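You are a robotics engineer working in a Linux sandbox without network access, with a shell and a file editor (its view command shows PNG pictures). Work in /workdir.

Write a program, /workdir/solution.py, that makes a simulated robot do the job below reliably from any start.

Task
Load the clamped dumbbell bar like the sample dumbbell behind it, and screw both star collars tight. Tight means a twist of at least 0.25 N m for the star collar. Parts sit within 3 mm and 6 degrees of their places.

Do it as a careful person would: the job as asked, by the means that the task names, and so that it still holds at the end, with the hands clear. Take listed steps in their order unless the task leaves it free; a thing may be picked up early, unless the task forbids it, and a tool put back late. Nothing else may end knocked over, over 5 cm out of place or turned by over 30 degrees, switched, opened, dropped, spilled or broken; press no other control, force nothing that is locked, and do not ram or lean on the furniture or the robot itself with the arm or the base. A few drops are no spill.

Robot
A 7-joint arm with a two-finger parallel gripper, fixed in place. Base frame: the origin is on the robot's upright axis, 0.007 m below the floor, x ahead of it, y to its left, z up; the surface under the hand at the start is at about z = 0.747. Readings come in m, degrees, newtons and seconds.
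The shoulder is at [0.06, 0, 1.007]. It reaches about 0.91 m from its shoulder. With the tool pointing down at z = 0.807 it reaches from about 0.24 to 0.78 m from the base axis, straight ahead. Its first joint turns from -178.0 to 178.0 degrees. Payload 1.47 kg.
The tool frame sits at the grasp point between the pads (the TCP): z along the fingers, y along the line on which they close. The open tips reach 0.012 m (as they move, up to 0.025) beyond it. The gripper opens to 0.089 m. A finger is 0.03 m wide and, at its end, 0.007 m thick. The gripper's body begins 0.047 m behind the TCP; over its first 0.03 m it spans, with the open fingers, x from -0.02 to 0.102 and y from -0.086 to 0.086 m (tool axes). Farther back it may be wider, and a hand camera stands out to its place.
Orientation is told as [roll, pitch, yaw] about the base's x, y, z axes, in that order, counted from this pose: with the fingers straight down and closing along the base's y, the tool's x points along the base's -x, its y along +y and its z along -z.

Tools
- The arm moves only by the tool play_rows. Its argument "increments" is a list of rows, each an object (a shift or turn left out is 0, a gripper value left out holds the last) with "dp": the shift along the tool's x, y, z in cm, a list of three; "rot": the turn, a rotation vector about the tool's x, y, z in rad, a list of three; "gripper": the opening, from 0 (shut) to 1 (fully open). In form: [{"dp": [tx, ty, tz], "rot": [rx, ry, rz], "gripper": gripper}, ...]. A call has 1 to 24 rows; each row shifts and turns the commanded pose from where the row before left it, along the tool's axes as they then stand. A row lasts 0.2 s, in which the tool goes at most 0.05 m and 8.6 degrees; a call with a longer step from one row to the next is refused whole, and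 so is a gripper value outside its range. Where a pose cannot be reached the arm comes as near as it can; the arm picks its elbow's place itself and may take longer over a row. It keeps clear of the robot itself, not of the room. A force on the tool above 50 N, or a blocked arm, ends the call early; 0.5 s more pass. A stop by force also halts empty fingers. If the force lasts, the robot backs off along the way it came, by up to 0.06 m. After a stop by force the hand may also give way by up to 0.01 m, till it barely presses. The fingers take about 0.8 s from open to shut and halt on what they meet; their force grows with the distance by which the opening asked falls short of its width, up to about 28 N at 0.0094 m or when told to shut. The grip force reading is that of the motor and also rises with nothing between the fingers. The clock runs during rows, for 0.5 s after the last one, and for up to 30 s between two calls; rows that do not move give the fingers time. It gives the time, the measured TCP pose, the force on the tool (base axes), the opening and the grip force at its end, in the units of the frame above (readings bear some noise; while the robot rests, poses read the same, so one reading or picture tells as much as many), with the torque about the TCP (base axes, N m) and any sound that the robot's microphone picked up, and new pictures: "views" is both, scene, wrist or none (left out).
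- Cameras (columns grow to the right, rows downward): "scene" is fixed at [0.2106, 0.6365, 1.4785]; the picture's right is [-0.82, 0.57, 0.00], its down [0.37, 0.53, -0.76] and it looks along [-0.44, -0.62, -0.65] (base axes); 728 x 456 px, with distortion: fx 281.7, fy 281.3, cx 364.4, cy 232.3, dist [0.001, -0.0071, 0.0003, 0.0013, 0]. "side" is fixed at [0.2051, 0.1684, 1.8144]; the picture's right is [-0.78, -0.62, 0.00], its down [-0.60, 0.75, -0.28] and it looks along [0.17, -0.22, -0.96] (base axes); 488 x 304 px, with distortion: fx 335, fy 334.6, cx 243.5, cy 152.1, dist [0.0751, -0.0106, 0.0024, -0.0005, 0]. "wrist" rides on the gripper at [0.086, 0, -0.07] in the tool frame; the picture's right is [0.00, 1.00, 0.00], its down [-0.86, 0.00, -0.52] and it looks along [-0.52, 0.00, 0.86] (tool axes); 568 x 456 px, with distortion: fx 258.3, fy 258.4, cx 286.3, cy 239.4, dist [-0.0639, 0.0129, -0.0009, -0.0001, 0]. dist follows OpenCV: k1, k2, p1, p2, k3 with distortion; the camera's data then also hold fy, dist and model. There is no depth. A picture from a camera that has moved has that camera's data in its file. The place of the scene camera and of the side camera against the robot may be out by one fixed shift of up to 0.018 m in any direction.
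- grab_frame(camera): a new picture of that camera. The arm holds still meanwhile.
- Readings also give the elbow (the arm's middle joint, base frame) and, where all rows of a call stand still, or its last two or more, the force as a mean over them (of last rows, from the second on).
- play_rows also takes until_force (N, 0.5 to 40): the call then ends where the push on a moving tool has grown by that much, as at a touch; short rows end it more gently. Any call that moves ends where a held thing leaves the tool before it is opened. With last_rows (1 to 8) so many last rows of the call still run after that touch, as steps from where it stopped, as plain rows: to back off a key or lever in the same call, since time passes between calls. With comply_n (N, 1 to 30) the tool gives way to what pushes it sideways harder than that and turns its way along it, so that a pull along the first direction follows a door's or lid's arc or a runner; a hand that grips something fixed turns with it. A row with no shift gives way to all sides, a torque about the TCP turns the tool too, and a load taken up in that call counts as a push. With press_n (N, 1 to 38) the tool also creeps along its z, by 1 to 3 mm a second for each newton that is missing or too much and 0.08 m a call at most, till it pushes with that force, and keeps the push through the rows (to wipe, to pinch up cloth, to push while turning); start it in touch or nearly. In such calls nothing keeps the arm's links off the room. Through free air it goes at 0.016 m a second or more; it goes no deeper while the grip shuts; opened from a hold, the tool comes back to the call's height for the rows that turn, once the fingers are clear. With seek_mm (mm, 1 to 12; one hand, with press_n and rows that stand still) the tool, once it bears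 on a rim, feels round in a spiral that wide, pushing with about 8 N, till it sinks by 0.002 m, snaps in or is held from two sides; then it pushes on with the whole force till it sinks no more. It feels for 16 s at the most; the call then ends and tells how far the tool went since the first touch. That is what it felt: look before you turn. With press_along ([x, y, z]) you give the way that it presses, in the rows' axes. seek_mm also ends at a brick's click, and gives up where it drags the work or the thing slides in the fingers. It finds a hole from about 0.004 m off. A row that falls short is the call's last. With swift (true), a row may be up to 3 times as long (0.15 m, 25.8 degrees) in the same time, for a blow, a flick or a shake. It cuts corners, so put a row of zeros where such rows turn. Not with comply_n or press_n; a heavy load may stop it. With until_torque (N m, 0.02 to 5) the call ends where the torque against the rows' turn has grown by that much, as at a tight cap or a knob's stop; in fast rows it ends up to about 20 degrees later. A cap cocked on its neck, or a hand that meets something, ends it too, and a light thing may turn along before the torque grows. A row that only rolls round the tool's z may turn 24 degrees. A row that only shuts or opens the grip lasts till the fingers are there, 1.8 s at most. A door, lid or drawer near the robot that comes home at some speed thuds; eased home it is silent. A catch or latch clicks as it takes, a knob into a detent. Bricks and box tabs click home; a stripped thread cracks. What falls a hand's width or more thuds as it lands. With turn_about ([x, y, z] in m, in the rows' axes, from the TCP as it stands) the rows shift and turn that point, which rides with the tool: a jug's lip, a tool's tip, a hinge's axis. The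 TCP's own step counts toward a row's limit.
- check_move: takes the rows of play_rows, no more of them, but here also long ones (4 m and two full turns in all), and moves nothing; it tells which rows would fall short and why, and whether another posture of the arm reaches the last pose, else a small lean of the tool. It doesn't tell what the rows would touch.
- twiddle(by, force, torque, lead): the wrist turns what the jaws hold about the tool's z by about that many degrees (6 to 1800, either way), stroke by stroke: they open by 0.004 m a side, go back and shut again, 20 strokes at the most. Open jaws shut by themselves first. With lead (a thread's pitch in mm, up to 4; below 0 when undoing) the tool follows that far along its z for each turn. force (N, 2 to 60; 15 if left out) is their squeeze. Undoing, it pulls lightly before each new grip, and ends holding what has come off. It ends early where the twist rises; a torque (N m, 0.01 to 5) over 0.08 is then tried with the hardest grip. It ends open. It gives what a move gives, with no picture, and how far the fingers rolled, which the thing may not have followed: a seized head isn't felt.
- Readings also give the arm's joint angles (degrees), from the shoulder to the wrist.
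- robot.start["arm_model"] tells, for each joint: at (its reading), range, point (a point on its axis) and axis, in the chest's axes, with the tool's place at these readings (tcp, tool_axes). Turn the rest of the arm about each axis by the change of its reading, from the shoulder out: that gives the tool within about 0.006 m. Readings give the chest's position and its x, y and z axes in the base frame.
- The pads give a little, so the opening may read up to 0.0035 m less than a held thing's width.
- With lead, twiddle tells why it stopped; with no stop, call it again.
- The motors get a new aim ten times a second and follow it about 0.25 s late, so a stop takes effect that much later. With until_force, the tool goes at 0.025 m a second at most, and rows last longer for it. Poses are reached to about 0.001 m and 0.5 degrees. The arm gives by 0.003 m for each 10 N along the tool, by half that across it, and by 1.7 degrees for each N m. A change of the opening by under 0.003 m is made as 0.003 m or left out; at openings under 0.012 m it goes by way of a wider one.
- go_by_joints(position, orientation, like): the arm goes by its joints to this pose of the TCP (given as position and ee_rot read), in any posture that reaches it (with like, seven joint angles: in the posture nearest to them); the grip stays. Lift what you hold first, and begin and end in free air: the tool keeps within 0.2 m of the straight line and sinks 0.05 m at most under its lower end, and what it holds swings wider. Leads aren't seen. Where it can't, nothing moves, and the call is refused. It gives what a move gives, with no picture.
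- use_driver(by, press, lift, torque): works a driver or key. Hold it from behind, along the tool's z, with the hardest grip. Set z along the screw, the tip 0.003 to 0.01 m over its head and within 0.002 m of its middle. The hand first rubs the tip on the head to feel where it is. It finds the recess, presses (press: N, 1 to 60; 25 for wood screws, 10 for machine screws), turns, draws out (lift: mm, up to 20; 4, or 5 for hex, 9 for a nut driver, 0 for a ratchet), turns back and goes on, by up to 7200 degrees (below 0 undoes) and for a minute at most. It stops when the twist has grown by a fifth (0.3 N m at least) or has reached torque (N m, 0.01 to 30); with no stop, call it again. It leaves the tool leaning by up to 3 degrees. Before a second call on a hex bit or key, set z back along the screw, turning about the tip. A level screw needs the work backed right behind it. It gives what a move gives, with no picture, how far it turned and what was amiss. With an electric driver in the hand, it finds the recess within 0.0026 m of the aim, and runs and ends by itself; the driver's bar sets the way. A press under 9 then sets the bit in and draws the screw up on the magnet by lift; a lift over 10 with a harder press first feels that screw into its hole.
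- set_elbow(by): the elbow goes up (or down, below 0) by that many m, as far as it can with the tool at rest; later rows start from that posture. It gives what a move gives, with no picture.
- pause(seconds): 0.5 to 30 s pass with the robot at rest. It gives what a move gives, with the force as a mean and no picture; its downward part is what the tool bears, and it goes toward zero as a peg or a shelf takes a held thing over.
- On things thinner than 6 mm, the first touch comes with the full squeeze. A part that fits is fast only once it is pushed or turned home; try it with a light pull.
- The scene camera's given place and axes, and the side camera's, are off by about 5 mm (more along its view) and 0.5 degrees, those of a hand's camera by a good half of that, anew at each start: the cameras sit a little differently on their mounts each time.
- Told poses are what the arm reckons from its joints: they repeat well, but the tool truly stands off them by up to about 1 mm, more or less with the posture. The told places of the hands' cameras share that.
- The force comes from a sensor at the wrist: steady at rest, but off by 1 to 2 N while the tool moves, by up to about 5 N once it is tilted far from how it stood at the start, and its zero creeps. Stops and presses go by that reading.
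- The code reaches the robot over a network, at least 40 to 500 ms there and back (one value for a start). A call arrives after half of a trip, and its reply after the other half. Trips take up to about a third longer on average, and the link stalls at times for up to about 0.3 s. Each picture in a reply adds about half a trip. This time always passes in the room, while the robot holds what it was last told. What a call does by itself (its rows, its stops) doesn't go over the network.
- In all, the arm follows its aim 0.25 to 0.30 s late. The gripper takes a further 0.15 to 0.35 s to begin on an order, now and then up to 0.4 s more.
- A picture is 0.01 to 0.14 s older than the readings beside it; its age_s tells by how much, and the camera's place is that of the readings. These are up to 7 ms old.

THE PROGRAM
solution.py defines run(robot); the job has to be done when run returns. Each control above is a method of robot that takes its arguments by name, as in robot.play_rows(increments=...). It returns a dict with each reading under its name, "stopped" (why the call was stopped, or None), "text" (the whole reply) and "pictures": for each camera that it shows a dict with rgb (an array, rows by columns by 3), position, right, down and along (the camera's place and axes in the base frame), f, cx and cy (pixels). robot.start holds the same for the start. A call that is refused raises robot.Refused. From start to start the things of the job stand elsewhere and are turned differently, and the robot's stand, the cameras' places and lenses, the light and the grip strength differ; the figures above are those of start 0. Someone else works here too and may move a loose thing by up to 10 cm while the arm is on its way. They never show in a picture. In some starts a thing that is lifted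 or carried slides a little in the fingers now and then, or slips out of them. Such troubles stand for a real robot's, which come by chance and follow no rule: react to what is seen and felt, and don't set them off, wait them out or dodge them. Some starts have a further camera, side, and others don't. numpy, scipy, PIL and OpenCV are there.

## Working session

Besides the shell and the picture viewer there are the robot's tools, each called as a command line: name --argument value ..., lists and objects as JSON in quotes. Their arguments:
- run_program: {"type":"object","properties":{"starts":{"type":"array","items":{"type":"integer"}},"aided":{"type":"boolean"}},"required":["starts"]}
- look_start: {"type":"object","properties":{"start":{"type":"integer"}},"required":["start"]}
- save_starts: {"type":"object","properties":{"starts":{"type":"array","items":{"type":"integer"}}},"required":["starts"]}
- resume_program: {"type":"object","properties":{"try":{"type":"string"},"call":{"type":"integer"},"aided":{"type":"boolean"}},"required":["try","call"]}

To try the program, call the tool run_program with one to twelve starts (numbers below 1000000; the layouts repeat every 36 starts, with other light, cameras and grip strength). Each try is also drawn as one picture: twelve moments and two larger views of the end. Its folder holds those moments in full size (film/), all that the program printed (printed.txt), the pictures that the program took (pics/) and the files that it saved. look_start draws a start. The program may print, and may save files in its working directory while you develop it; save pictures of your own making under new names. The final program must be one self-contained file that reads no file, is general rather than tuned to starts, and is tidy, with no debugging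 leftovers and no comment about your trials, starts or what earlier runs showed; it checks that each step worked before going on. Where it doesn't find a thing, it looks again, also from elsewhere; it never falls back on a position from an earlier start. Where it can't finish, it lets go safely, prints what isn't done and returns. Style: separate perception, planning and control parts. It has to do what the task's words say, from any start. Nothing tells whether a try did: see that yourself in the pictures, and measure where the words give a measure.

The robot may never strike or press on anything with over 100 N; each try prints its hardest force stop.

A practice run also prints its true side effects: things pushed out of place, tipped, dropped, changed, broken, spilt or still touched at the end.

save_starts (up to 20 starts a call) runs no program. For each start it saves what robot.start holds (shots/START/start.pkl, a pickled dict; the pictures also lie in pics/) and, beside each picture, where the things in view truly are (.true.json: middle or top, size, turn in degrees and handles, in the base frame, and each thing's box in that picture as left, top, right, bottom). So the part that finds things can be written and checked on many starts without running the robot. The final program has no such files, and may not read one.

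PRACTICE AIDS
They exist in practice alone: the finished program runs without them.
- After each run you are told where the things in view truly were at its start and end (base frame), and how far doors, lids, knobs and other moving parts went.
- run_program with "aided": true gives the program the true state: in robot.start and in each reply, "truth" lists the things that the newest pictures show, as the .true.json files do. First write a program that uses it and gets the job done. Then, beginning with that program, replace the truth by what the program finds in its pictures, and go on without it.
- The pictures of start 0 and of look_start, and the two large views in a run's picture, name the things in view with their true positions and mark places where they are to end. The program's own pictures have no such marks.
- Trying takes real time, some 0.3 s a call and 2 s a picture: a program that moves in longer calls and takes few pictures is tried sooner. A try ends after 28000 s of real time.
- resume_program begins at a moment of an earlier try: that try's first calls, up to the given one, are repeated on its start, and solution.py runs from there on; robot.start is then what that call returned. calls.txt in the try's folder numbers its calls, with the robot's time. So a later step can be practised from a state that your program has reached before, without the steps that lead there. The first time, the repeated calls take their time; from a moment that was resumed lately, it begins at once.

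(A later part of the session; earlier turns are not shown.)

```bash
cd /workdir && cat src/c_fit.py src/d_stray.py
```

```text
def upper_rim(part, x, height):
    return ring(x, part.radius - 0.005, height, np.linspace(-80, 80, 7))


def holder_pattern(search, yaw):
    half_x, half_y = HOLDER_HALF
    plates = [np.max([search.share(plate.name, upper_rim(plate, x, plate.stand), yaw) for plate in PLATES], axis=0)
              for x in SLOTS]
    board = box(np.linspace(0.006 - half_x, half_x - 0.006, 13), np.linspace(0.006 - half_y, half_y - 0.006, 3),
                (HOLDER_BOARD,))
    around = rim_of_rectangle(half_x + 0.008, half_y + 0.008, HOLDER_BOARD, 9)
    return (0.3 * np.mean(plates, axis=0) + 0.4 * search.share("wood", board, yaw)
            + 0.5 * search.share("any", board, yaw) - 0.5 * search.share("any", around, yaw)
            - 0.5 * search.share("wood", around, yaw))


def sample_pattern(search, yaw):
    ends = [search.share("plate", np.vstack([upper_rim(BLUE, side * (BAR_SHOULDER + depth), RED.radius)
                                             for depth in (0.004, 0.012)]), yaw) for side in (-1, 1)]
    handle = box(np.linspace(-0.06, 0.06, 9), (-0.02, 0.02), (RED.radius, 1.8 * RED.radius))
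    around = box((-0.1, -0.08, -0.06, 0.06, 0.08, 0.1), (-0.04, 0, 0.04), (HOLDER_BOARD,))
    return np.minimum(*ends) - search.share("any", handle, yaw) - search.share("wood", around, yaw)


# A convex piece of a thing. With no colour it only hides others; below floor its outline is hidden.
Solid = namedtuple("Solid", "corners colour floor", defaults=(None, -np.inf))


def part_solid(part, x, height, floor=-np.inf):
    corners = disc(x - part.thickness / 2, x + part.thickness / 2, part.radius, height)
    return Solid(corners, part.name if part in PLATES else None, floor)


def bar_solids(height, loads):
    solids = []
    for side, load in loads.items():
        solids += [Solid(disc(side * start, side * end, radius, height)) for start, end, radius in BAR_SECTIONS]
        for part, outer in zip(load, BAR_SHOULDER + np.cumsum([part.thickness for part in load])):
            solids.append(part_solid(part, side * (outer - part.thickness / 2), height))
    return solids


@dataclass
class Sample:
    """loads holds, for the ends -1 and 1, the parts from the inside out."""
    place: Place
    loads: dict = field(default_factory=lambda: {-1: [], 1: []})
    pattern = staticmethod(sample_pattern)

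    def solids(self):
        return [Solid(disc(-CLAMP_HEAD[0], CLAMP_HEAD[0], GRIP_RADIUS, RED.radius)), *bar_solids(RED.radius, self.loads)]

    def trim(self):
        return []

    def outline(self):
        return np.vstack([solid.corners for solid in self.solids()])


class Clamp(Sample):
    def solids(self):
        return [Solid(block(*CLAMP_FOOT[:2], 0, CLAMP_FOOT[2], CLAMP_BEVEL), "blue"),
                Solid(block(*CLAMP_HEAD[:2], CLAMP_NECK, CLAMP_HEAD[2], CLAMP_BEVEL), "blue", BAR_HEIGHT),
                Solid(block(*CLAMP_HEAD[:2], CLAMP_FOOT[2], CLAMP_NECK)),
                *bar_solids(BAR_HEIGHT, self.loads)]

    def trim(self):
        """A collar stands at the start of its thread till it is tightened."""
        return [part_solid(COLLAR, side * (THREAD_START + COLLAR.thickness / 2), BAR_HEIGHT)
                for side, load in self.loads.items() if COLLAR in load]


@dataclass
class Holder:
    """For each slot, parts holds the part in it or None, and frames the part that its frame is made for."""
    place: Place
    parts: list = field(default_factory=lambda: [None] * len(SLOTS))
    frames: list = field(default_factory=lambda: [None] * len(SLOTS))
    pattern = staticmethod(holder_pattern)

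    def solids(self):
        return [Solid(block(*HOLDER_HALF, 0.002, HOLDER_BOARD), "wood"),
                *(part_solid(part, x, part.stand, HOLDER_WALLS) for x, part in zip(SLOTS, self.parts) if part)]

    def trim(self):
        """Solids that the hand must avoid but that show no clear outline."""
        return [Solid(block(part.thickness / 2 + 0.006, frame_length(part) / 2, 0, HOLDER_BOARD + 0.38 * part.radius)
                      + (x, 0, 0), "wood") for x, part in zip(SLOTS, self.frames) if part]

    def outline(self):
        parts = [solid.corners for solid in self.solids()[1:]]
        return np.vstack([rim_of_rectangle(*HOLDER_HALF, 0.005, 25), *parts])

    def middle(self, slot):
        return self.place.world((SLOTS[slot], 0, self.parts[slot].stand))


# Points of a thing's outline in its own axes, their normals in the picture, and where the picture shows them.
Edges = namedtuple("Edges", "view thing points normals pixels found")


def outline_points(corners, pixels):
    """Evenly spaced points round a solid's outline, with their outward normals in the picture."""
    first = hull(pixels)
    second = np.roll(first, -1)
    sides = pixels[second] - pixels[first]
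    ends = np.r_[0, np.cumsum(np.linalg.norm(sides, axis=1))]
    side, share = np.divmod(np.interp(np.arange(0, min(ends[-1], 3000), 3), ends, np.arange(len(ends))), 1)
    side = side.astype(int)
    normals = unit(sides[side] @ [[0, -1], [1, 0]])
    normals *= np.sign(np.sum(normals * (pixels[first[side]] - pixels.mean(0)), axis=1, keepdims=True))
    return corners[first[side]] + share[:, None] * (corners[second] - corners[first])[side], normals


def find_step(image, pixels, normals, span):
    """Along each normal, how far off the steepest fall of the image lies, and whether there is one."""
    offsets = np.arange(-span - 1, span + 1.01, 0.5)
    lines = pixels[:, None] + offsets[:, None] * normals[:, None]
    profile = np.mean([sample(image, lines + aside * normals[:, None, ::-1] * (1, -1)) for aside in (-1, 0, 1)], 0)
    fall = profile[:, :-4] - profile[:, 4:]
    best = np.argmax(fall * (1 - 0.4 * (offsets[2:-2] / span) ** 2), axis=1).clip(1, fall.shape[1] - 2)
    before, peak, after = (fall[np.arange(len(best)), best + k] for k in (-1, 0, 1))
    nudge = (after - before) / np.maximum(2 * (2 * peak - before - after), 1e-6)
    return offsets[best + 2] + 0.5 * nudge.clip(-1, 1), (peak > 0.035) & (np.abs(nudge) <= 1.5)


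def find_edges(view, things, span):
    """Look within span pixels of each outline that should be in sight for the edge of its colour."""
    camera, axes = view.pose()
    pieces = []
    for thing in things:
        for solid in thing.solids():
            world = thing.place.world(solid.corners)
            if ((world - camera) @ axes[:, 2]).min() > 0.02:
                is_flat = np.ptp(solid.corners[:, 2]) < 0.012
                pieces.append((is_flat + np.linalg.norm(world.mean(0) - camera), thing, solid, view.project(world)))
    pieces.sort(key=lambda piece: -piece[0])
    owner = np.zeros(view.clear.shape, np.uint8)
    for number, piece in enumerate(pieces, 1):
        paint(owner, piece[3], number)
    colours = np.array(["table"] + [str(piece[2].colour) for piece in pieces])

    def owner_at(at):
        return map_coordinates(owner, at[:, ::-1].T, order=0)

    for number, (_, thing, solid, corner_pixels) in enumerate(pieces, 1):
        if solid.colour is None:
            continue
        points, normals = outline_points(solid.corners, corner_pixels)
        pixels = view.project(thing.place.world(points))
        shown = (points[:, 2] > solid.floor) & (owner_at(pixels - 2 * normals) == number)
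        for beyond in (-3, 2, 4):
            shown &= sample(view.clear, pixels + beyond * normals) > 0.99
        shown &= ~np.isin(colours[owner_at(pixels + 3 * normals)], (solid.colour, "None"))
        if shown.any():
            offsets, found = find_step(view.tint[solid.colour], pixels[shown], normals[shown], span)
            yield Edges(view, thing, points[shown], normals[shown], pixels[shown] + offsets[:, None] * normals[shown],
                        found)


def misfit(edges, place, mount):
    return np.sum((edges.pixels - edges.view.project(place.world(edges.points), mount)) * edges.normals, axis=1)


def fit(views, things, others=(), calibrate=False):
    """Shift and turn the things till their outlines lie on the pictures' edges.

    With calibrate the table's height and the camera's error on its mount are fitted too.
    Returns, for each thing, the share of its outline that the pictures bear out.
    """
    calibration = views[0].calibration
    scales = np.r_[np.tile((0.02, 0.02, 0.2), len(things)), (0.02, *[0.003] * 3, *[0.006] * 3) * calibrate]
    for span in (8, 5, 3, 3):
        edges = [(index, piece) for view in views for piece in find_edges(view, [*things, *others], span)
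                 for index, thing in enumerate(things) if piece.thing is thing]

        def apply(values):
            moves, common = np.split(np.r_[values * scales, np.zeros(7)], [3 * len(things)])
            return ([thing.place.shifted(np.array([x, y, common[0], yaw]))
                     for thing, (x, y, yaw) in zip(things, moves.reshape(-1, 3))], calibration.mount + common[1:7])

        def residuals(values):
            places, mount = apply(values)
            priors = [0.1 * values, mount / scales[-6:]] if calibrate else [0.1 * values]
            return np.concatenate([misfit(piece, places[index], mount)[piece.found] for index, piece in edges] + priors)

        places, calibration.mount = apply(least_squares(residuals, np.zeros(len(scales)), loss="cauchy",
                                                        f_scale=span / 6, max_nfev=15).x)
        for thing, place in zip(things, places):
            thing.place = place
    borne_out = [[[False]] for _ in things]
    for index, piece in edges:
        borne_out[index].append(piece.found & (np.abs(misfit(piece, places[index], calibration.mount)) < 1.5))
    return [float(np.mean(np.concatenate(flags))) for flags in borne_out]


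def table_colour(view, middle):
    """The colour cast, from the commonest colour round this point of the table."""
    steps = np.linspace(-0.2, 0.2, 30)
    pixels = view.project(middle + box(steps, steps, (0,)))
    columns, rows = pixels[sample(view.clear, pixels) > 0.99].astype(int).T
    colours = view.rgb[rows, columns] + 1
    return np.median(colours / colours.mean(1, keepdims=True), axis=0).clip(0.8, 1.2)


def wood_tone(view, place):
    """The tone of the margins of a holder's board."""
    aside = HOLDER_HALF[1] - 0.006
    margins = box(np.linspace(SLOTS[0], SLOTS[-1], 40), (-aside, aside), (HOLDER_BOARD,))
    return np.median(sample(view.tone, view.project(place.world(margins))))


def seen_share(view, colour, points):
    """The share of these points that show the colour, as far as they are in sight."""
    clear = sample(view.clear, view.project(points))
    return np.sum(clear * sample(view.colour[colour], view.project(points)), -1) / (np.sum(clear, -1) + 0.01)


def read_slots(view, place):
    """The part that stands in each slot of a holder."""
    parts = []
    for x in SLOTS:
        shares = {plate: seen_share(view, plate.name, place.world(upper_rim(plate, x, plate.stand)))
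                  for plate in PLATES}
        shares[COLLAR] = 0.5 - 0.5 * seen_share(view, "any", place.world(upper_rim(COLLAR, x, COLLAR.stand)))
        best = max(shares, key=shares.get)
        parts.append(best if shares[best] > 0.25 else None)
    return parts


def read_load(view, place, side):
    """The plates on one end of the sample, seen edge on, and the sample's place as their outer face tells it."""
    distances, step = np.linspace(BAR_SHOULDER - 0.03, BAR_TIP, 200, retstep=True)
    camera = place.local(view.pose()[0])
    facing = np.degrees(np.arctan2(camera[1], camera[2] - RED.radius)) + np.linspace(-35, 35, 9)
    shares = np.array([seen_share(view, plate.name, place.world([ring(x, plate.radius, RED.radius, facing)
                                                                 for x in side * distances])) for plate in PLATES])
    load, reached, outer_face = [], distances[0], BAR_SHOULDER
    for index, run in groupby(np.where(shares.max(0) > 0.3, shares.argmax(0), -1)):
        length = step * len(list(run))
        reached += length
        if index >= 0 and length > 0.003:
            count = length / PLATES[index].thickness
            if abs(count - round(count)) > 0.42:
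                return [], place
            load, outer_face = load + [PLATES[index]] * round(count), reached
    excess = outer_face - BAR_SHOULDER - sum(plate.thickness for plate in load)
    return load, Place(place.world((side * excess, 0, 0)), place.yaw)


def held_middle(view, tool, plate):
    """Where a plate has slid to in the fingers, in the tool's axes. Seen edge on, it is smooth between sharp ends."""
    camera, angles = tool.local(view.pose()[0]) * (1, 0, 1), np.radians(np.arange(-70, 0, 0.1))
    fan = camera + 0.14 * (np.outer(np.sin(angles), X) + np.outer(np.cos(angles), Z))
    pixels = view.project(tool.world([fan + aside * Y for aside in np.linspace(-0.002, 0.002, 5)]))
    logs = np.log([sample(channel, pixels).mean(0) + 40 for channel in cv2.split(view.rgb)])
    sharpness = np.tanh(np.linalg.norm(np.roll(logs, 3, 1) - np.roll(logs, -3, 1), axis=0) / 0.3)
    slides = box(np.linspace(-0.005, 0.005, 41), (0,), np.linspace(-0.002, 0.026, 113))
    sights = plate.reach * Z + slides - camera
    bearings = np.arctan2(sights[:, 0], sights[:, 2])
    spreads = np.arcsin((plate.radius + RIM_HALO) / np.linalg.norm(sights, axis=1))
    scores = -(slides[:, 0] / 0.005) ** 2 - 5 * np.abs(slides[:, 2])
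    for end in (-1, 1):
        edge, *inside = (np.interp(bearings + end * (spreads - np.radians(inset)), angles, sharpness)
                         for inset in (0, *np.arange(1.2, 4, 0.3)))
        scores += edge - 0.7 * np.max(inside, axis=0)
    return plate.reach * Z + slides[scores.argmax()]


@dataclass
class Scene:
    clamp: Clamp
    sample: Sample
    holders: list
    table_spots: np.ndarray = None

    @property
    def loose(self):
        return [self.sample, *self.holders]

    @property
    def things(self):
        return [self.clamp, *self.loose]

    def besides(self, thing):
        return [other for other in self.things if other is not thing]

    def on_bar(self, side, distance):
        return self.clamp.place.world((side * distance, 0, BAR_HEIGHT))

    def inward(self, side):
        return -side * self.clamp.place.along

    def stack_face(self, side):
        """How far from the bar's middle the next part will bear."""
        return BAR_SHOULDER + sum(part.thickness for part in self.clamp.loads[side])

    def seat(self, side):
        """How far from the bar's middle the collar will bear."""
        return BAR_SHOULDER + sum(part.thickness for part in self.sample.loads[side][:-1])


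Stray = namedtuple("Stray", "part middle axis")


def grown(mask, pixels):
    """The mask grown by so many pixels all round, or shrunk if they are below 0."""
    kernel = cv2.getStructuringElement(cv2.MORPH_ELLIPSE, (2 * abs(pixels) + 1,) * 2)
    return cv2.dilate(mask, kernel) if pixels > 0 else cv2.erode(mask, kernel)


def roughness(view):
    logs = np.log(cv2.GaussianBlur(view.rgb, (0, 0), 1.0) + 10)
    return np.hypot(*np.gradient(logs, axis=(0, 1))).max(2)


def table_top(view, scene):
    """A map of the table: all that the picture's largest even patch and the ground under the things enclose."""
    _, labels = cv2.connectedComponents(grown(np.uint8(view.clear * (roughness(view) < 0.03)), -2))
    even = np.argwhere(labels == np.bincount(labels[labels > 0], minlength=1).argmax())[:, ::-1]
    ground = [view.project(thing.place.world(thing.outline() * (1, 1, 0))) for thing in scene.things]
    top = np.zeros_like(view.clear)
    paint(top, np.vstack([even, *ground]), 1)
    return top


def table_spots(views, scene):
    """Points beside the clamp and on the side away from the sample that are seen to lie well within the table."""
    place = scene.clamp.place
    behind = np.sign(place.local(scene.sample.place.origin)[1])
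    spots = box(np.linspace(-0.33, 0.33, 23), behind * np.linspace(-0.3, 0.075, 16), (0,))
    around = place.world(spots + rim_of_rectangle(0.06, 0.06, 0)[:, None])
    votes = sum(sample(view.clear * (table_top(view, scene) - 0.55), view.project(around)) for view in views)
    return place.world(spots[votes.min(0) > 0.5])


def bare_metal(view, known, wood):
    """A 0..1 map of metal: on the table it is what glitters, and where wood should be it is what has no colour."""
    glitter = ramp(roughness(view), 0.03, 0.06) * (1 - grown(np.maximum(known, view.colour["plate"]), 4))
    return np.maximum(glitter, grown(grown(wood * (1 - view.colour["any"]), -3), 3))


def colour_evidence(view, scene, part):
    """Maps of where the part's colour shows on the table but on no known thing, and of where nothing can hide it."""
    pieces = [(solid, view.project(thing.place.world(solid.corners)))
              for thing in scene.things for solid in thing.solids() + thing.trim()]

    def mask(wanted):
        image = np.zeros_like(view.clear)
        for solid, pixels in pieces:
            if wanted(solid):
                paint(image, pixels, 1)
        return image

    if part is COLLAR:
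        colour = bare_metal(view, mask(lambda solid: True), mask(lambda solid: solid.colour == "wood"))
    else:
        colour = grown(grown(view.colour[part.name], -1), 1)
    alike = grown(mask(lambda solid: solid.colour in (part.name, None)), 3)
    tall = grown(mask(lambda solid: np.ptp(solid.corners[:, 2]) > 0.012), 3)
    colour = colour * view.clear * table_top(view, scene) * (1 - alike)
    return grown(grown(colour, 14), -14), view.clear * (1 - tall)


def edge_directions(view):
    """The cosine and sine of twice the direction of the edge at each pixel; near 0 where there is no edge."""
    down, right = np.gradient(np.log(cv2.GaussianBlur(view.rgb, (0, 0), 0.8) + 20), axis=(0, 1))
    doubled = np.sum((down - 1j * right) ** 2, axis=2)
    doubled *= view.clear / (np.abs(doubled) + 0.1 ** 2)
    return cv2.GaussianBlur(np.dstack([doubled.real, doubled.imag]), (0, 0), 0.8)


@lru_cache(maxsize=None)
def face_outlines(part):
    """The rim and the hole of a part that lies along x."""
    angles = np.arange(0, 360, 3)
    spokes, lobes = ring(0, 1, 0, angles), np.abs(np.cos(np.radians(angles * 180 / LOBE_ANGLE))) ** 2.6
    radii = part.radius - BEVEL / 2 - (part is COLLAR) * LOBE_HEIGHT * (1 - lobes)
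    return radii[:, None] * spokes, HOLE_RADIUS * spokes


class StraySearch:
    """Finds how a fallen part lies, by matching its edges and its colour in several pictures at once."""
    HALF, PLAY = 62, 40

    def __init__(self, views, scene, part):
        self.views, self.part, self.table_z = views, part, scene.clamp.place.origin[2]
        self.colours, bares = zip(*(colour_evidence(view, scene, part) for view in views))
        self.maps = [np.dstack([edge_directions(view), colour - (1 - colour) * (0.2 * view.clear + 0.8 * bare)])
                     for view, colour, bare in zip(views, self.colours, bares)]

    def spots(self, near, half, count):
        """The points round a place at which the pictures show a patch of the part's colour and size."""
        steps = np.arange(-half, half, 0.004)
        points = box(near[0] + steps, near[1] + steps, self.table_z + np.arange(0.01, 0.07, 0.01))
        votes = 0
        for view, colour in zip(self.views, self.colours):
            size = view.focal[0] * self.part.radius / np.linalg.norm(near - view.pose()[0])
            patches = cv2.GaussianBlur(colour, (0, 0), 0.6 * size) - cv2.GaussianBlur(colour, (0, 0), 1.5 * size)
            votes += np.sqrt(sample(patches, view.project(points)).clip(0)) / len(self.views)
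        spots, votes = [], votes * (1 - np.linalg.norm(points - near, axis=1))
        while len(spots) < count and votes.max() > 0.2:
            print("  spot %.2f" % votes.max(), np.round(1000 * points[votes.argmax()]))  #dbg
            spots.append(points[votes.argmax()])
            votes[np.hypot(*(points - spots[-1]).T[:2]) < 0.05] = 0
        return spots

    def _template(self, view, middle, axes):
        """How the maps would look round the part's middle."""
        back = unit(view.pose()[0] - middle) @ axes
        rim, hole = face_outlines(self.part)
        lift = np.sign(back[0]) * (self.part.thickness - BEVEL) / 2 * X
        outlines = np.array([rim + lift, hole + lift, rim - lift])
        pixels = view.project(middle + outlines @ axes.T) - view.project(middle) + self.HALF
        strides = (np.roll(pixels, 1, 1) - np.roll(pixels, -1, 1)) @ (0.5, 0.5j)
        size = view.focal[0] * self.part.radius / np.linalg.norm(middle - view.pose()[0])
        weights = strides ** 2 / (np.abs(strides) + 1e-9) / (10 * size)
        weights[:2] *= min(0.3 + 2 * abs(back[0]), 1)
        weights[2] *= np.cross(np.roll(rim, 1, 0) - np.roll(rim, -1, 0), X) @ back > 0
        template = np.zeros((2 * self.HALF + 1, 2 * self.HALF + 1, 3), np.float32)
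        paint(template, np.vstack(pixels), (0, 0, (0.1 if self.part is COLLAR else 0.3) / size ** 2))
        columns, rows = np.round(pixels).clip(0, 2 * self.HALF).astype(int).T
        np.add.at(template[..., :2], (rows, columns), np.dstack([weights.real.T, weights.imag.T]))
        return template

    def _windows(self, middle, half):
        """Each view, with the square of its maps round a point."""
        return [(view, cv2.warpAffine(maps, np.c_[np.eye(2), half - view.project(middle)], (2 * half + 1,) * 2))
                for view, maps in zip(self.views, self.maps)]

    def _match(self, middle, reach, attitudes):
        """For each attitude, the best score and middle within reach of this middle, and its axes; the best first."""
        steps = np.linspace(-reach, reach, 31)
        points = middle + box(steps, steps, steps).reshape(31, -1, 3)
        windows = [(view, window, np.float32(view.project(points) - view.project(middle) + self.PLAY))
                   for view, window in self._windows(middle, self.HALF + self.PLAY)]
        matches = []
        for axes in attitudes:
            scores = sum(cv2.remap(cv2.matchTemplate(window, self._template(view, middle, axes), cv2.TM_CCORR),
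                                   pixels, None, cv2.INTER_LINEAR) for view, window, pixels in windows)
            depth = self.part.radius * np.hypot(*axes[:2, 0]) + self.part.thickness / 2 * abs(axes[2, 0])
            scores[points[..., 2] < self.table_z + depth - 0.005] = -np.inf
            matches.append((scores.max(), points.reshape(-1, 3)[scores.argmax()], axes))
        return sorted(matches, key=lambda match: -match[0])

    def fit(self, spot):
        """The part as it lies near a spot; None unless both its edges and its colour are seen there."""
        ranks = np.arange(150)
        rolls = range(0, LOBE_ANGLE, 15) if self.part is COLLAR else [0]
        attitudes = [turn(Z, 137.5 * rank) @ turn(Y, np.degrees(np.arcsin(rank / ranks[-1]))) @ turn(X, roll)
                     for rank in ranks for roll in rolls]
        matches = []
        for score, middle, axes in self._match(spot, 0.024, attitudes)[:3]:
            for step in (8, 5, 3, 1.5):
                nudges = Rotation.from_rotvec(box(*[(0, -step, step)] * 3), degrees=True).as_matrix()
                score, middle, axes = self._match(middle, 0.001 * step, axes @ nudges)[0]
            matches.append((score, middle, axes))
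        _, middle, axes = max(matches, key=lambda match: match[0])
        *edges, colour = np.mean([np.sum(window * self._template(view, middle, axes), axis=(0, 1))
                                  for view, window in self._windows(middle, self.HALF)], axis=0)
        print("  stray", self.part.name, "%.2f %.2f" % (sum(edges), colour), np.round(1000 * middle, 1), np.round(axes[:, 0], 2))  #dbg
        on_table = middle[2] < self.table_z + self.part.radius + 0.002
        if colour < 0.01 or sum(edges) + 0.4 * on_table * colour < 0.16:
            return None
        return self._settled(middle, axes[:, 0]) if on_table else Stray(self.part, middle, axes[:, 0])

    def _settled(self, middle, axis):
        """On the bare table a part either lies flat or stands upright."""
        height = middle[2] - self.table_z
        if abs(axis[2]) > 0.98 and height < self.part.thickness / 2 + 0.003:
            return Stray(self.part, middle + (self.part.thickness / 2 - height) * UP, UP)
        if abs(axis[2]) < 0.15:
            return Stray(self.part, middle, unit(axis * (1, 1, 0)))
        return Stray(self.part, middle, axis)
```

```bash
cd /workdir && cat src/m_plan.py src/n_plan.py
```

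```text
# ======================================================================================
# Planning
# ======================================================================================

def upright(camera_yaw):
    """Tool axes with the fingers straight down and the camera's side toward this heading."""
    return np.column_stack([heading(camera_yaw), heading(camera_yaw - 90), -UP])


def wrap(degrees):
    return (degrees + 180) % 360 - 180


def first_or_best(options, rate):
    """The first option that rates 1 or more, or else the one that rates best, with its rating."""
    rated = []
    for option in options:
        rated.append((rate(option), option))
        if rated[-1][0] >= 1:
            break
    return max(rated, key=lambda entry: np.floor(5 * entry[0]), default=(-1, None))


class Reach:
    """Tells which poses the arm takes at ease: elbow up and bent, wrist high and far from flipping over."""
    MOVING = [0, 1, 3, 4, 5, 6]

    def __init__(self, start):
        model, chest = start["arm_model"], np.asarray(start["chest position"])
        self.zero = np.radians(model["at"])
        self.points = np.asarray(model["point"]) + chest
        self.axes = np.asarray(model["axis"])
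        self.tool = Pose(np.asarray(model["tcp"]) + chest, np.asarray(model["tool_axes"]).T)
        self.shoulder = self.points[0]

    def bearing(self, point):
        return yaw_of(point - self.shoulder)

    def outward(self, point):
        return heading(self.bearing(point))

    def _forward(self, angles):
        """The tool's pose, the Jacobian and the wrist's place."""
        rotation, shift, axes, points = np.eye(3), np.zeros(3), [], []
        steps = Rotation.from_rotvec(self.axes * (angles - self.zero)[:, None]).as_matrix()
        for axis, point, step in zip(self.axes, self.points, steps):
            axes.append(rotation @ axis)
            points.append(rotation @ point + shift)
            shift = shift + rotation @ (point - step @ point)
            rotation = rotation @ step
        tool = Pose(rotation @ self.tool.position + shift, rotation @ self.tool.axes)
        return tool, np.hstack([np.cross(axes, tool.position - np.array(points)), axes]).T, points[5]

    def joints(self, pose):
        """Joint angles for the pose, or None where it is out of reach."""
        bearing = self.bearing(pose.position)
        angles = np.radians([bearing, 0, 0, 100, 0, 80, wrap(bearing - yaw_of(pose.axes[:, 1]) - 90)])
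        for _ in range(30):
            tool, jacobian, _ = self._forward(angles)
            error = np.r_[pose.position - tool.position, Rotation.from_matrix(pose.axes @ tool.axes.T).as_rotvec()]
            if np.abs(error).max() < 1e-3:
                return np.degrees(angles)
            jacobian = jacobian[:, self.MOVING]
            change = jacobian.T @ np.linalg.solve(jacobian @ jacobian.T + 1e-4 * np.eye(6), error)
            angles[self.MOVING] += change * min(1, 0.3 / np.abs(change).max())
        return None

    def ease(self, *poses):
        """Degrees to spare at the tightest joint of the worst pose; below 0 is too tight."""
        spare = []
        for pose in poses:
            angles = self.joints(pose)
            if angles is None:
                return -90.0
            wrist_room = self._forward(np.radians(angles))[2][2] - ROUGH_TABLE_Z - WRIST_HEIGHT
            spare += [angles[3] - 42, 172 - angles[3], 80 - abs(angles[4]), angles[5] - 12, 165 - abs(angles[6]),
                      500 * wrist_room]
        return min(spare)

    def viewpoint(self, target, distance, camera_yaw, tilt, lean_axis=None):
        """A pose that shows the target above the fingers, leaning as far as the reach calls for."""
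        axes = turn(heading(camera_yaw - 90), tilt) @ upright(camera_yaw)
        sight = turn((0, 1, 0), SIGHT_ABOVE_MIDDLE - CAMERA_PITCH) @ UP
        pose = Pose(target - axes @ (CAMERA_IN_TOOL + distance * sight), axes)
        lean_axis = heading(self.bearing(target) - 90) if lean_axis is None else lean_axis
        return first_or_best((pose.swung(target, lean_axis, lean) for lean in LOOK_LEANS),
                             lambda leaning: self.ease(leaning) / 10)[1]

    def arc(self, start, end):
        """Poses from start to end that go round the shoulder and don't wind the wrist past its stop."""
        def polar(pose):
            bearing = self.bearing(pose.position)
            lean = Rotation.align_vectors([pose.axes[:, 2]], [-UP])[0]
            twist = wrap(yaw_of(lean.inv().apply(pose.axes[:, 0].copy())) - bearing)
            return np.r_[bearing, np.hypot(*(pose.position - self.shoulder)[:2]), pose.position[2], twist,
                         turn(UP, -bearing) @ lean.as_rotvec()]

        def pose_at(bearing, radius, height, twist, *lean):
            axes = turn(UP, bearing) @ Rotation.from_rotvec(lean).as_matrix() @ upright(twist)
            return Pose(self.shoulder + radius * heading(bearing), axes).at_height(height)

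        ends = polar(start), polar(end)
        fine = [pose_at(*values) for values in np.linspace(*ends, 13)]
        count = int(np.ceil(12 * max(rows_between(a, b) for a, b in zip(fine, fine[1:])) + 1e-6))
        return [pose_at(*values) for values in np.linspace(*ends, count + 1)[1:]]


def rows_between(start, end, step=0.04, degrees=8.0):
    angle = np.degrees(Rotation.from_matrix(start.axes.T @ end.axes).magnitude())
    return max(np.linalg.norm(end.position - start.position) / step, angle / degrees)


def line(start, end, step=0.03):
    """Poses on the straight way from start to end, one for each row."""
    count = int(np.ceil(rows_between(start, end, step) + 1e-6))
    twist = Rotation.from_matrix(start.axes.T @ end.axes).as_rotvec()
    return [Pose(start.position + share * (end.position - start.position),
                 start.axes @ Rotation.from_rotvec(share * twist).as_matrix())
            for share in np.arange(1, count + 1) / count]


@lru_cache(maxsize=None)
def hand_points(width):
    """Points on the hand's surface at this opening, in the tool's axes."""
    points = []
    for ranges in [*finger_blocks(width), PALM, HOUSING, CAMERA_BOX, WRIST]:
        grids = [np.linspace(low, high, int(abs(high - low) / 0.011) + 2) for low, high in ranges]
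        points += [box(*grids[:axis], ranges[axis], *grids[axis + 1:]) for axis in range(3)]
    return np.unique(np.vstack(points), axis=0)


class Obstacles:
    """Measures how far points keep from the things; below 0 they cut into one, or into the table."""
    FAR = 0.02

    def __init__(self, things):
        self.table_z = things[0].place.origin[2]
        self.solids = []
        for thing in things:
            for solid in thing.solids() + thing.trim():
                corners = thing.place.world(solid.corners)
                faces = np.unique(ConvexHull(corners).equations.round(6), axis=0)
                self.solids.append((corners.min(0) - self.FAR, corners.max(0) + self.FAR, faces))

    def gap(self, points):
        gap = self.FAR if points[:, 2].min() > self.table_z else -self.FAR
        points = points[points[:, 2] < self.table_z + CARRY_HEIGHT]
        for low, high, faces in self.solids:
            near = points[np.all((points > low) & (points < high), axis=1)]
            if len(near):
                gap = min(gap, (near @ faces[:, :3].T + faces[:, 3]).max(1).min())
        return gap


@dataclass
class Grip:
    """A part in the jaws: its middle and the way it goes onto the bar, in the tool's axes, and the jaws' width."""
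    part: Part
    middle: np.ndarray
    axis: np.ndarray
    width: float

    @property
    def opening(self):
        return min(self.width + 0.010, FULL_OPENING)

    def fits(self, width):
        return -(LOBE_HEIGHT if self.part is COLLAR else 0.0035) < width - self.width < 0.0035

    def guesses(self):
        """Where the part's middle may be, the likeliest first."""
        _, down, aside = 0.004 * frame(self.axis, Z).T
        steps = sorted(product((0, 1, -1, 2, -2, 3), (0, 1, -1)), key=lambda step: np.abs(step) @ (1, 3))
        return [self.middle + deeper * down + across * aside for deeper, across in steps]

    def pose(self, middle, axes):
        return Pose(middle - axes @ self.middle, axes)

    def part_points(self):
        """The nearer half of the part, which clears the way for the other half."""
        corners = part_solid(self.part, 0, 0).corners
        return Pose(self.middle, frame(self.axis, Z)).world(corners[corners[:, 1] < 0.001])

    def points(self):
        return np.vstack([hand_points(self.opening), self.part_points()])


def square_grips(part):
    """A standing plate is taken by its faces, and a standing collar by its lobes, with the camera to either side."""
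    if part is COLLAR:
        return [Grip(part, COLLAR_OFFSET * axis + part.reach * Z, axis, COLLAR_WIDTH) for axis in (X, -X)]
    return [Grip(part, part.reach * Z, Y, part.thickness)]


def corner_grip(part, slant, depth, aside, width):
    """A lying part is taken with the lower corners of the slanted fingers, this deep under its upper face."""
    up = turn(Y, 90 - slant) @ X
    corner = tip_reach(width) * Z - FINGER_HALF_WIDTH * X
    tangent = np.tan(np.radians(slant))
    ahead = min(depth * (1 / tangent - tangent) / 2, FINGER_HALF_WIDTH - 0.002)
    return Grip(part, corner + (depth - part.thickness / 2) * up + ahead * np.cross(up, Y) + aside * Y, -up, width)


def makeshift_grips(part):
    """Grips for moving a fallen part: by a side of its faces, between its hole and its rim, or across its rim."""
    by_faces = [Grip(part, tip_reach(part.thickness) * Z + np.sign(angle) * FINGER_HALF_WIDTH * X
                     + (part.radius - overlap) * turn(Y, angle) @ Z, Y, part.thickness)
                for overlap in (0.02, 0.011) for angle in (0, 45, -45, 90, -90)]
    wall, depth = part.radius - HOLE_RADIUS - (part is COLLAR) * 0.002, min(0.65 * part.thickness, 0.008)
    by_wall = [corner_grip(part, slant, depth, side * (0.01 + wall / 2), wall + 0.001)
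               for slant in (52, 45, 35) for side in (1, -1)]
    across = [corner_grip(part, slant, 0.8 * part.thickness, 0, COLLAR_WIDTH if part is COLLAR else 2 * part.radius)
              for slant in (52, 40, 28, 15, 3) if 2 * part.radius < FULL_OPENING]
    return by_faces + across + by_wall


def fingertip(point, axes):
    """The pose with the lowest edge of the shut fingers at this point."""
    return Pose(point - axes @ (-np.sign(axes[2, 0]) * FINGER_HALF_WIDTH, 0, tip_reach(0)), axes)


def without(parts, slot):
    return [None if index == slot else part for index, part in enumerate(parts)]


def attitudes(axis, tool_axis, leans=WORK_LEANS, signs=(1, -1)):
    """Tool axes that lay a direction of the tool along an axis, and lean round that from the steepest."""
    return [turn(axis, lean) @ frame(sign * axis, 1e-6 * X - UP) @ frame(tool_axis, Z).T
            for lean in leans for sign in signs]


# The turning of a collar: the hand's axes when upright, the grip, the leans at the two ends of a stroke,
# and the lean at which the hand comes and goes.
Stroke = namedtuple("Stroke", "axes grip first last rest")
Source = namedtuple("Source", "holder slot rating pose")


class Planner:
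    """Chooses poses that the arm reaches at ease and that keep the hand clear of the things."""
    AMPLE_GAP = 0.008
    AMPLE_EASE = 8
    CRAMPED = 0.3
    TOO_CRAMPED = 0.15

    def __init__(self, reach, scene):
        self.reach, self.scene = reach, scene

    def hover(self, pose, part=None):
        """The pose drawn back along the fingers till they, and the part in them, pass over everything."""
        excess = np.degrees(np.arccos(min(-pose.axes[2, 2], 1))) - max(WORK_LEANS)
        if excess > 0:
            pose = pose.swung(pose.position, np.cross(UP, pose.axes[:, 2]), excess)
        depth = part.reach + part.radius if part else tip_reach(0)
        rise = self.scene.clamp.place.origin[2] + CARRY_HEIGHT + depth - pose.position[2]
        return pose.moved(max(rise, 0) * pose.axes[:, 2] / pose.axes[2, 2])

    def retreat(self, pose, part=None):
        """Like hover, but leaning as far as the reach calls for."""
        axis = heading(self.reach.bearing(pose.position) - 90)
        return first_or_best((self.hover(pose.swung(pose.position, axis, lean), part) for lean in LOOK_LEANS),
                             lambda hover: 1.1 + self.reach.ease(hover) / 20)[1]

    def _way(self, pose, points, part):
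        return np.vstack([step.world(points) for step in line(self.hover(pose, part), pose, 0.012)])

    def _rate(self, poses, points, things, part=None):
        """The first of the poses with a roomy way down to it, or else the roomiest; below 0 it is barred."""
        obstacles = Obstacles(things)

        def rate(pose):
            ease = self.reach.ease(pose, self.hover(pose, part)) / self.AMPLE_EASE
            return -np.inf if ease < 0 else min(ease, obstacles.gap(self._way(pose, points, part)) / self.AMPLE_GAP)

        return first_or_best(poses, rate)

    @staticmethod
    def _first_roomy(what, options, enough=1.0):
        """Of options that begin with their rating, the rest of the first that rates high enough, or of the best."""
        rating, option = first_or_best(options, lambda option: option[0] / enough)
        if rating < 0:
            raise Trouble(f"there is no room to {what}")
        return option[1:]

    def _choose(self, what, *choice):
        return self._first_roomy(what, [self._rate(*choice)])[0]

    def _corridor(self, side, part):
        """Points round the room that a part needs on its way onto the bar."""
        distances = np.arange(BAR_TIP + STAND_OFF + part.thickness, self.scene.stack_face(side) - 0.002, -0.004)
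        return self.scene.clamp.place.world(np.vstack(
            [ring(side * distance, radius, BAR_HEIGHT, np.arange(0, 360, 10))
             for distance in distances for radius in (part.radius, part.radius / 2)]))

    def _stock(self):
        return [(holder, slot) for holder in self.scene.holders for slot, part in enumerate(holder.parts) if part]

    def _distance(self, side, holder, slot):
        return np.linalg.norm(holder.middle(slot) - self.scene.on_bar(side, (BAR_SHOULDER + BAR_TIP) / 2))

    def sides(self):
        """The bar's ends, the roomier first: loading it takes away the parts that crowd the other."""
        return sorted((-1, 1), key=lambda side: -min(self._distance(side, *source) for source in self._stock()))

    def _crowds(self, side, holder, slot):
        """Whether a plate is in the way of this end's load, or that load in the way of the hand that takes a collar."""
        if holder.parts[slot] is COLLAR:
            return self._distance(side, holder, slot) < 0.135
        alone = [part if index == slot else None for index, part in enumerate(holder.parts)]
        return Obstacles([Holder(holder.place, alone)]).gap(self._corridor(side, RED)) < 0.008

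    def source(self, grip, side):
        """Where to take a part for this end from: one that crowds the other end, or else the nearest."""
        sources = []
        stock = sorted(self._stock(), key=lambda at: (not self._crowds(-side, *at), self._distance(side, *at)))
        for holder, slot in stock:
            if holder.parts[slot] is grip.part and all(source.rating < self.CRAMPED for source in sources):
                poses = [grip.pose(holder.middle(slot), axes) for axes in attitudes(holder.place.along, grip.axis)]
                things = [*self.scene.besides(holder), replace(holder, parts=without(holder.parts, slot))]
                sources.append(Source(holder, slot, *self._rate(poses, grip.points(), things, grip.part)))
        return max(sources, key=lambda source: source.rating)

    def rescue(self, stray, wanted, misses):
        """A grip, the wanted one if it can be, and a pose unlike the misses for taking up a fallen part; or None."""
        clamp, options = Obstacles([self.scene.clamp]), []
        for grip in [wanted, *makeshift_grips(stray.part)]:
            poses = (grip.pose(stray.middle, axes) for axes in attitudes(stray.axis, grip.axis, ALL_LEANS)
                     if axes[2, 2] < -0.45)
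            poses = (pose for pose in poses if all(rows_between(miss, pose, 0.01, 35) > 1 for miss in misses)
                     and clamp.gap(self._way(pose.moved(0.003 * UP), grip.part_points(), grip.part)) > -0.003)
            options.append((*self._rate(poses, hand_points(grip.opening), self.scene.things, grip.part), grip))
            if options[-1][0] > self.CRAMPED:
                break
        rating, pose, grip = max(options, key=lambda option: option[0])
        return (grip, pose) if rating > -self.CRAMPED else None

    def _free_spots(self):
        """Spots on the table where the hand can work straight down: the roomiest first, and of these the hindmost."""
        taken = np.vstack([thing.place.world(thing.outline() * (1, 1, 0)) for thing in self.scene.things])
        return sorted((spot for spot in self.scene.table_spots
                       if self.reach.ease(self.hover(Pose(spot, upright(self.reach.bearing(spot))), RED)) > 8),
                      key=lambda spot: (-np.linalg.norm(taken - spot, axis=1).min(initial=0.11),
                                        np.linalg.norm(self.scene.sample.place.origin - spot)))

    def parking(self, grip):
        """The pose that stands the held part up on a free spot, or else lays it down there."""
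        for axis, height in ((X, grip.part.radius), (-UP, grip.part.thickness / 2)):
            axes, = attitudes(axis, grip.axis, [0], [1])
            poses = [grip.pose(spot + height * UP, turn(UP, yaw) @ axes)
                     for spot in self._free_spots()[:5] for yaw in range(0, 360, 20)]
            with suppress(Trouble):
                return self._choose("let go", poses, hand_points(grip.opening), self.scene.things, grip.part)
        raise Trouble("there is no room to set a part down")

    def offer(self, grip, side):
        """The tool's axes for bringing a plate to the bar's tip."""
        middle = self.scene.on_bar(side, BAR_TIP + STAND_OFF + grip.part.thickness / 2)
        poses = [grip.pose(middle, axes) for axes in attitudes(self.scene.inward(side), grip.axis)]
        return self._choose("put a plate on the bar", poses, grip.points(), self.scene.loose, grip.part).axes

    def run_up(self, grip, side, pose):
        """Where to come down on the way to this pose at the bar's tip: as far off as there is room for."""
        points = np.vstack([grip.points(), 2 * grip.middle - grip.part_points()])
        for _ in range(5):
            farther = pose.moved(-STAND_OFF * self.scene.inward(side))
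            if self._rate([farther], points, self.scene.loose, grip.part)[0] > 2 * self.CRAMPED:
                pose = farther
        return pose

    def straddle(self, side, face):
        """The pose with a finger on each side of the bar, just touching a face this far out."""
        middle = self.scene.on_bar(side, face + FINGER_HALF_WIDTH)
        poses = [Pose(middle - 0.013 * axes[:, 2], axes) for axes in attitudes(self.scene.inward(side), X)]
        return self._choose("push along the bar", poses, hand_points(STRADDLE_OPENING), self.scene.loose)

    def stroke(self, side):
        """The widest swing round the bar that the arm and the things nearby leave for turning the collar."""
        obstacles, inward = Obstacles(self.scene.loose), self.scene.inward(side)
        ends = [self.scene.on_bar(side, face + COLLAR.thickness / 2)
                for face in (BAR_TIP + STAND_OFF, self.scene.seat(side))]
        strokes = []
        for grip in square_grips(COLLAR):
            axes, = attitudes(inward, grip.axis, [0], [1])

            def poses(lean):
                return [grip.pose(end, turn(inward, lean) @ axes) for end in ends]

            def is_free(lean):
                return (self.reach.ease(*poses(lean)) >= 0
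                        and obstacles.gap(np.vstack([pose.world(grip.points()) for pose in poses(lean)])) > 0.004)

            def headroom(lean):
                return self.reach.ease(*(self.hover(pose, COLLAR) for pose in poses(lean))) / self.AMPLE_EASE

            for free, leans in groupby(range(-48, 49, 2), is_free):
                leans = list(leans)
                if free and leans[-1] - leans[0] >= 10:
                    spare = max(leans[-1] - leans[0] - LOBE_ANGLE, 0) / 2
                    rest = first_or_best(sorted(leans, key=abs), headroom)[1]
                    strokes.append(Stroke(axes, grip, leans[0] + spare, leans[-1] - spare, rest))
        if not strokes:
            raise Trouble("there is no room to turn the collar")
        return max(strokes, key=lambda stroke: stroke.last - stroke.first)

    def _least_shift(self, thing, cures):
        others, outline = Obstacles(self.scene.besides(thing)), thing.place.world(thing.outline())
        spacing = min(others.gap(outline), 0.003)
        swings, distances = range(0, 360, 15), np.arange(0.006, 0.1, 0.002)
        if thing is self.scene.sample:
            swings, distances = (-90, 90), SAMPLE_ROLL * np.arange(1, 3)
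        ways = sorted((heading(thing.place.yaw + swing) for swing in swings),
                      key=self.reach.outward(thing.place.origin).dot)
        for distance, way in product(distances, ways):
            if cures(distance * way) and others.gap(outline + distance * way) >= spacing:
                return thing, distance * way
        raise Trouble("there is no room round the bar")

    def hindrance(self, grip, side, source):
        """A loose thing that has to give way before the part can go onto the bar, and its shift; or None."""
        corridor = self._corridor(side, grip.part)
        for thing in self.scene.loose:
            own, margin = Obstacles([thing]), 0.003 if thing is self.scene.sample else 0.008
            if own.gap(corridor) < 0.0025:
                return self._least_shift(thing, lambda shift: own.gap(corridor - shift) > margin)
        holder, others = source.holder, Obstacles(self.scene.besides(source.holder))
        poses = [grip.pose(holder.middle(source.slot), axes) for axes in attitudes(holder.place.along, grip.axis, [0])]
        ways = [self._way(pose, grip.points(), grip.part) for pose in poses]

        def is_free(shift):
            return any(others.gap(way + shift) > 0.006 and self.reach.ease(self.hover(pose.moved(shift), grip.part)) > 4
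                       for pose, way in zip(poses, ways))

        return None if source.rating > self.TOO_CRAMPED or is_free(0) else self._least_shift(holder, is_free)

    def on_sample(self, shift):
        """The pose with a fingertip over the sample's largest plate, and its way while the sample rolls so far."""
        place = self.scene.sample.place
        poses = [fingertip(place.world((side * (BAR_SHOULDER + 0.007), 0, 2 * RED.radius + STAND_OFF)) - shift / 2, axes)
                 for axes in attitudes(place.along, Y, WORK_LEANS[5:]) for side in (-1, 1)]
        poses = [pose for pose in poses if self.reach.ease(pose.moved(2 * shift)) > 4]
        return self._choose("roll the sample", poses, hand_points(0.0), self.scene.things), 2 * shift

    def on_stray(self, stray):
        """The pose with a fingertip over a lying part's edge, and the way that draws the part into the open."""
        obstacles, part, hand = Obstacles(self.scene.things), stray.part, hand_points(0.0)
        ways, options = np.array([heading(yaw) for yaw in range(0, 360, 10)]), []
        for way in ways:
            edge, shift = stray.middle + (part.radius - 0.008) * way + (part.thickness / 2 + 0.003) * UP, 0.03 * way
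            poses = (fingertip(edge, axes) for axes in attitudes(np.cross(UP, way), Y, (30, 45, 55, 63, -30)))
            if stray.axis[2] == 1 and obstacles.gap(stray.middle + part.radius * ways + shift) > 0:
                poses = (pose for pose in poses if obstacles.gap(pose.world(hand) + shift - 0.003 * UP) > 0)
                options.append((*self._rate(poses, hand, self.scene.things), shift))
        return self._first_roomy(f"take up the fallen {part.name} part", options)

    def frame_hold(self, holder):
        """The pose and opening with which to take a holder by a slot's frame, near its middle if there is room."""
        holds = []
        for slot in np.argsort(np.abs(SLOTS)):
            if holder.frames[slot] in (COLLAR, YELLOW):
                length = frame_length(holder.frames[slot])
                tips, opening = holder.place.world((SLOTS[slot], 0, HOLDER_BOARD + 0.005)), length + 0.009
                poses = [Pose(tips - tip_reach(length) * axes[:, 2], axes).swung(tips, axes[:, 1], nod)
                         for nod in (0, 5, 10) for axes in attitudes(holder.place.along, X, [0])]
                things = [*self.scene.besides(holder), replace(holder, frames=without(holder.frames, slot))]
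                holds.append((*self._rate(poses, hand_points(opening), things), opening))
        return self._first_roomy("move a holder", holds, self.TOO_CRAMPED)
```

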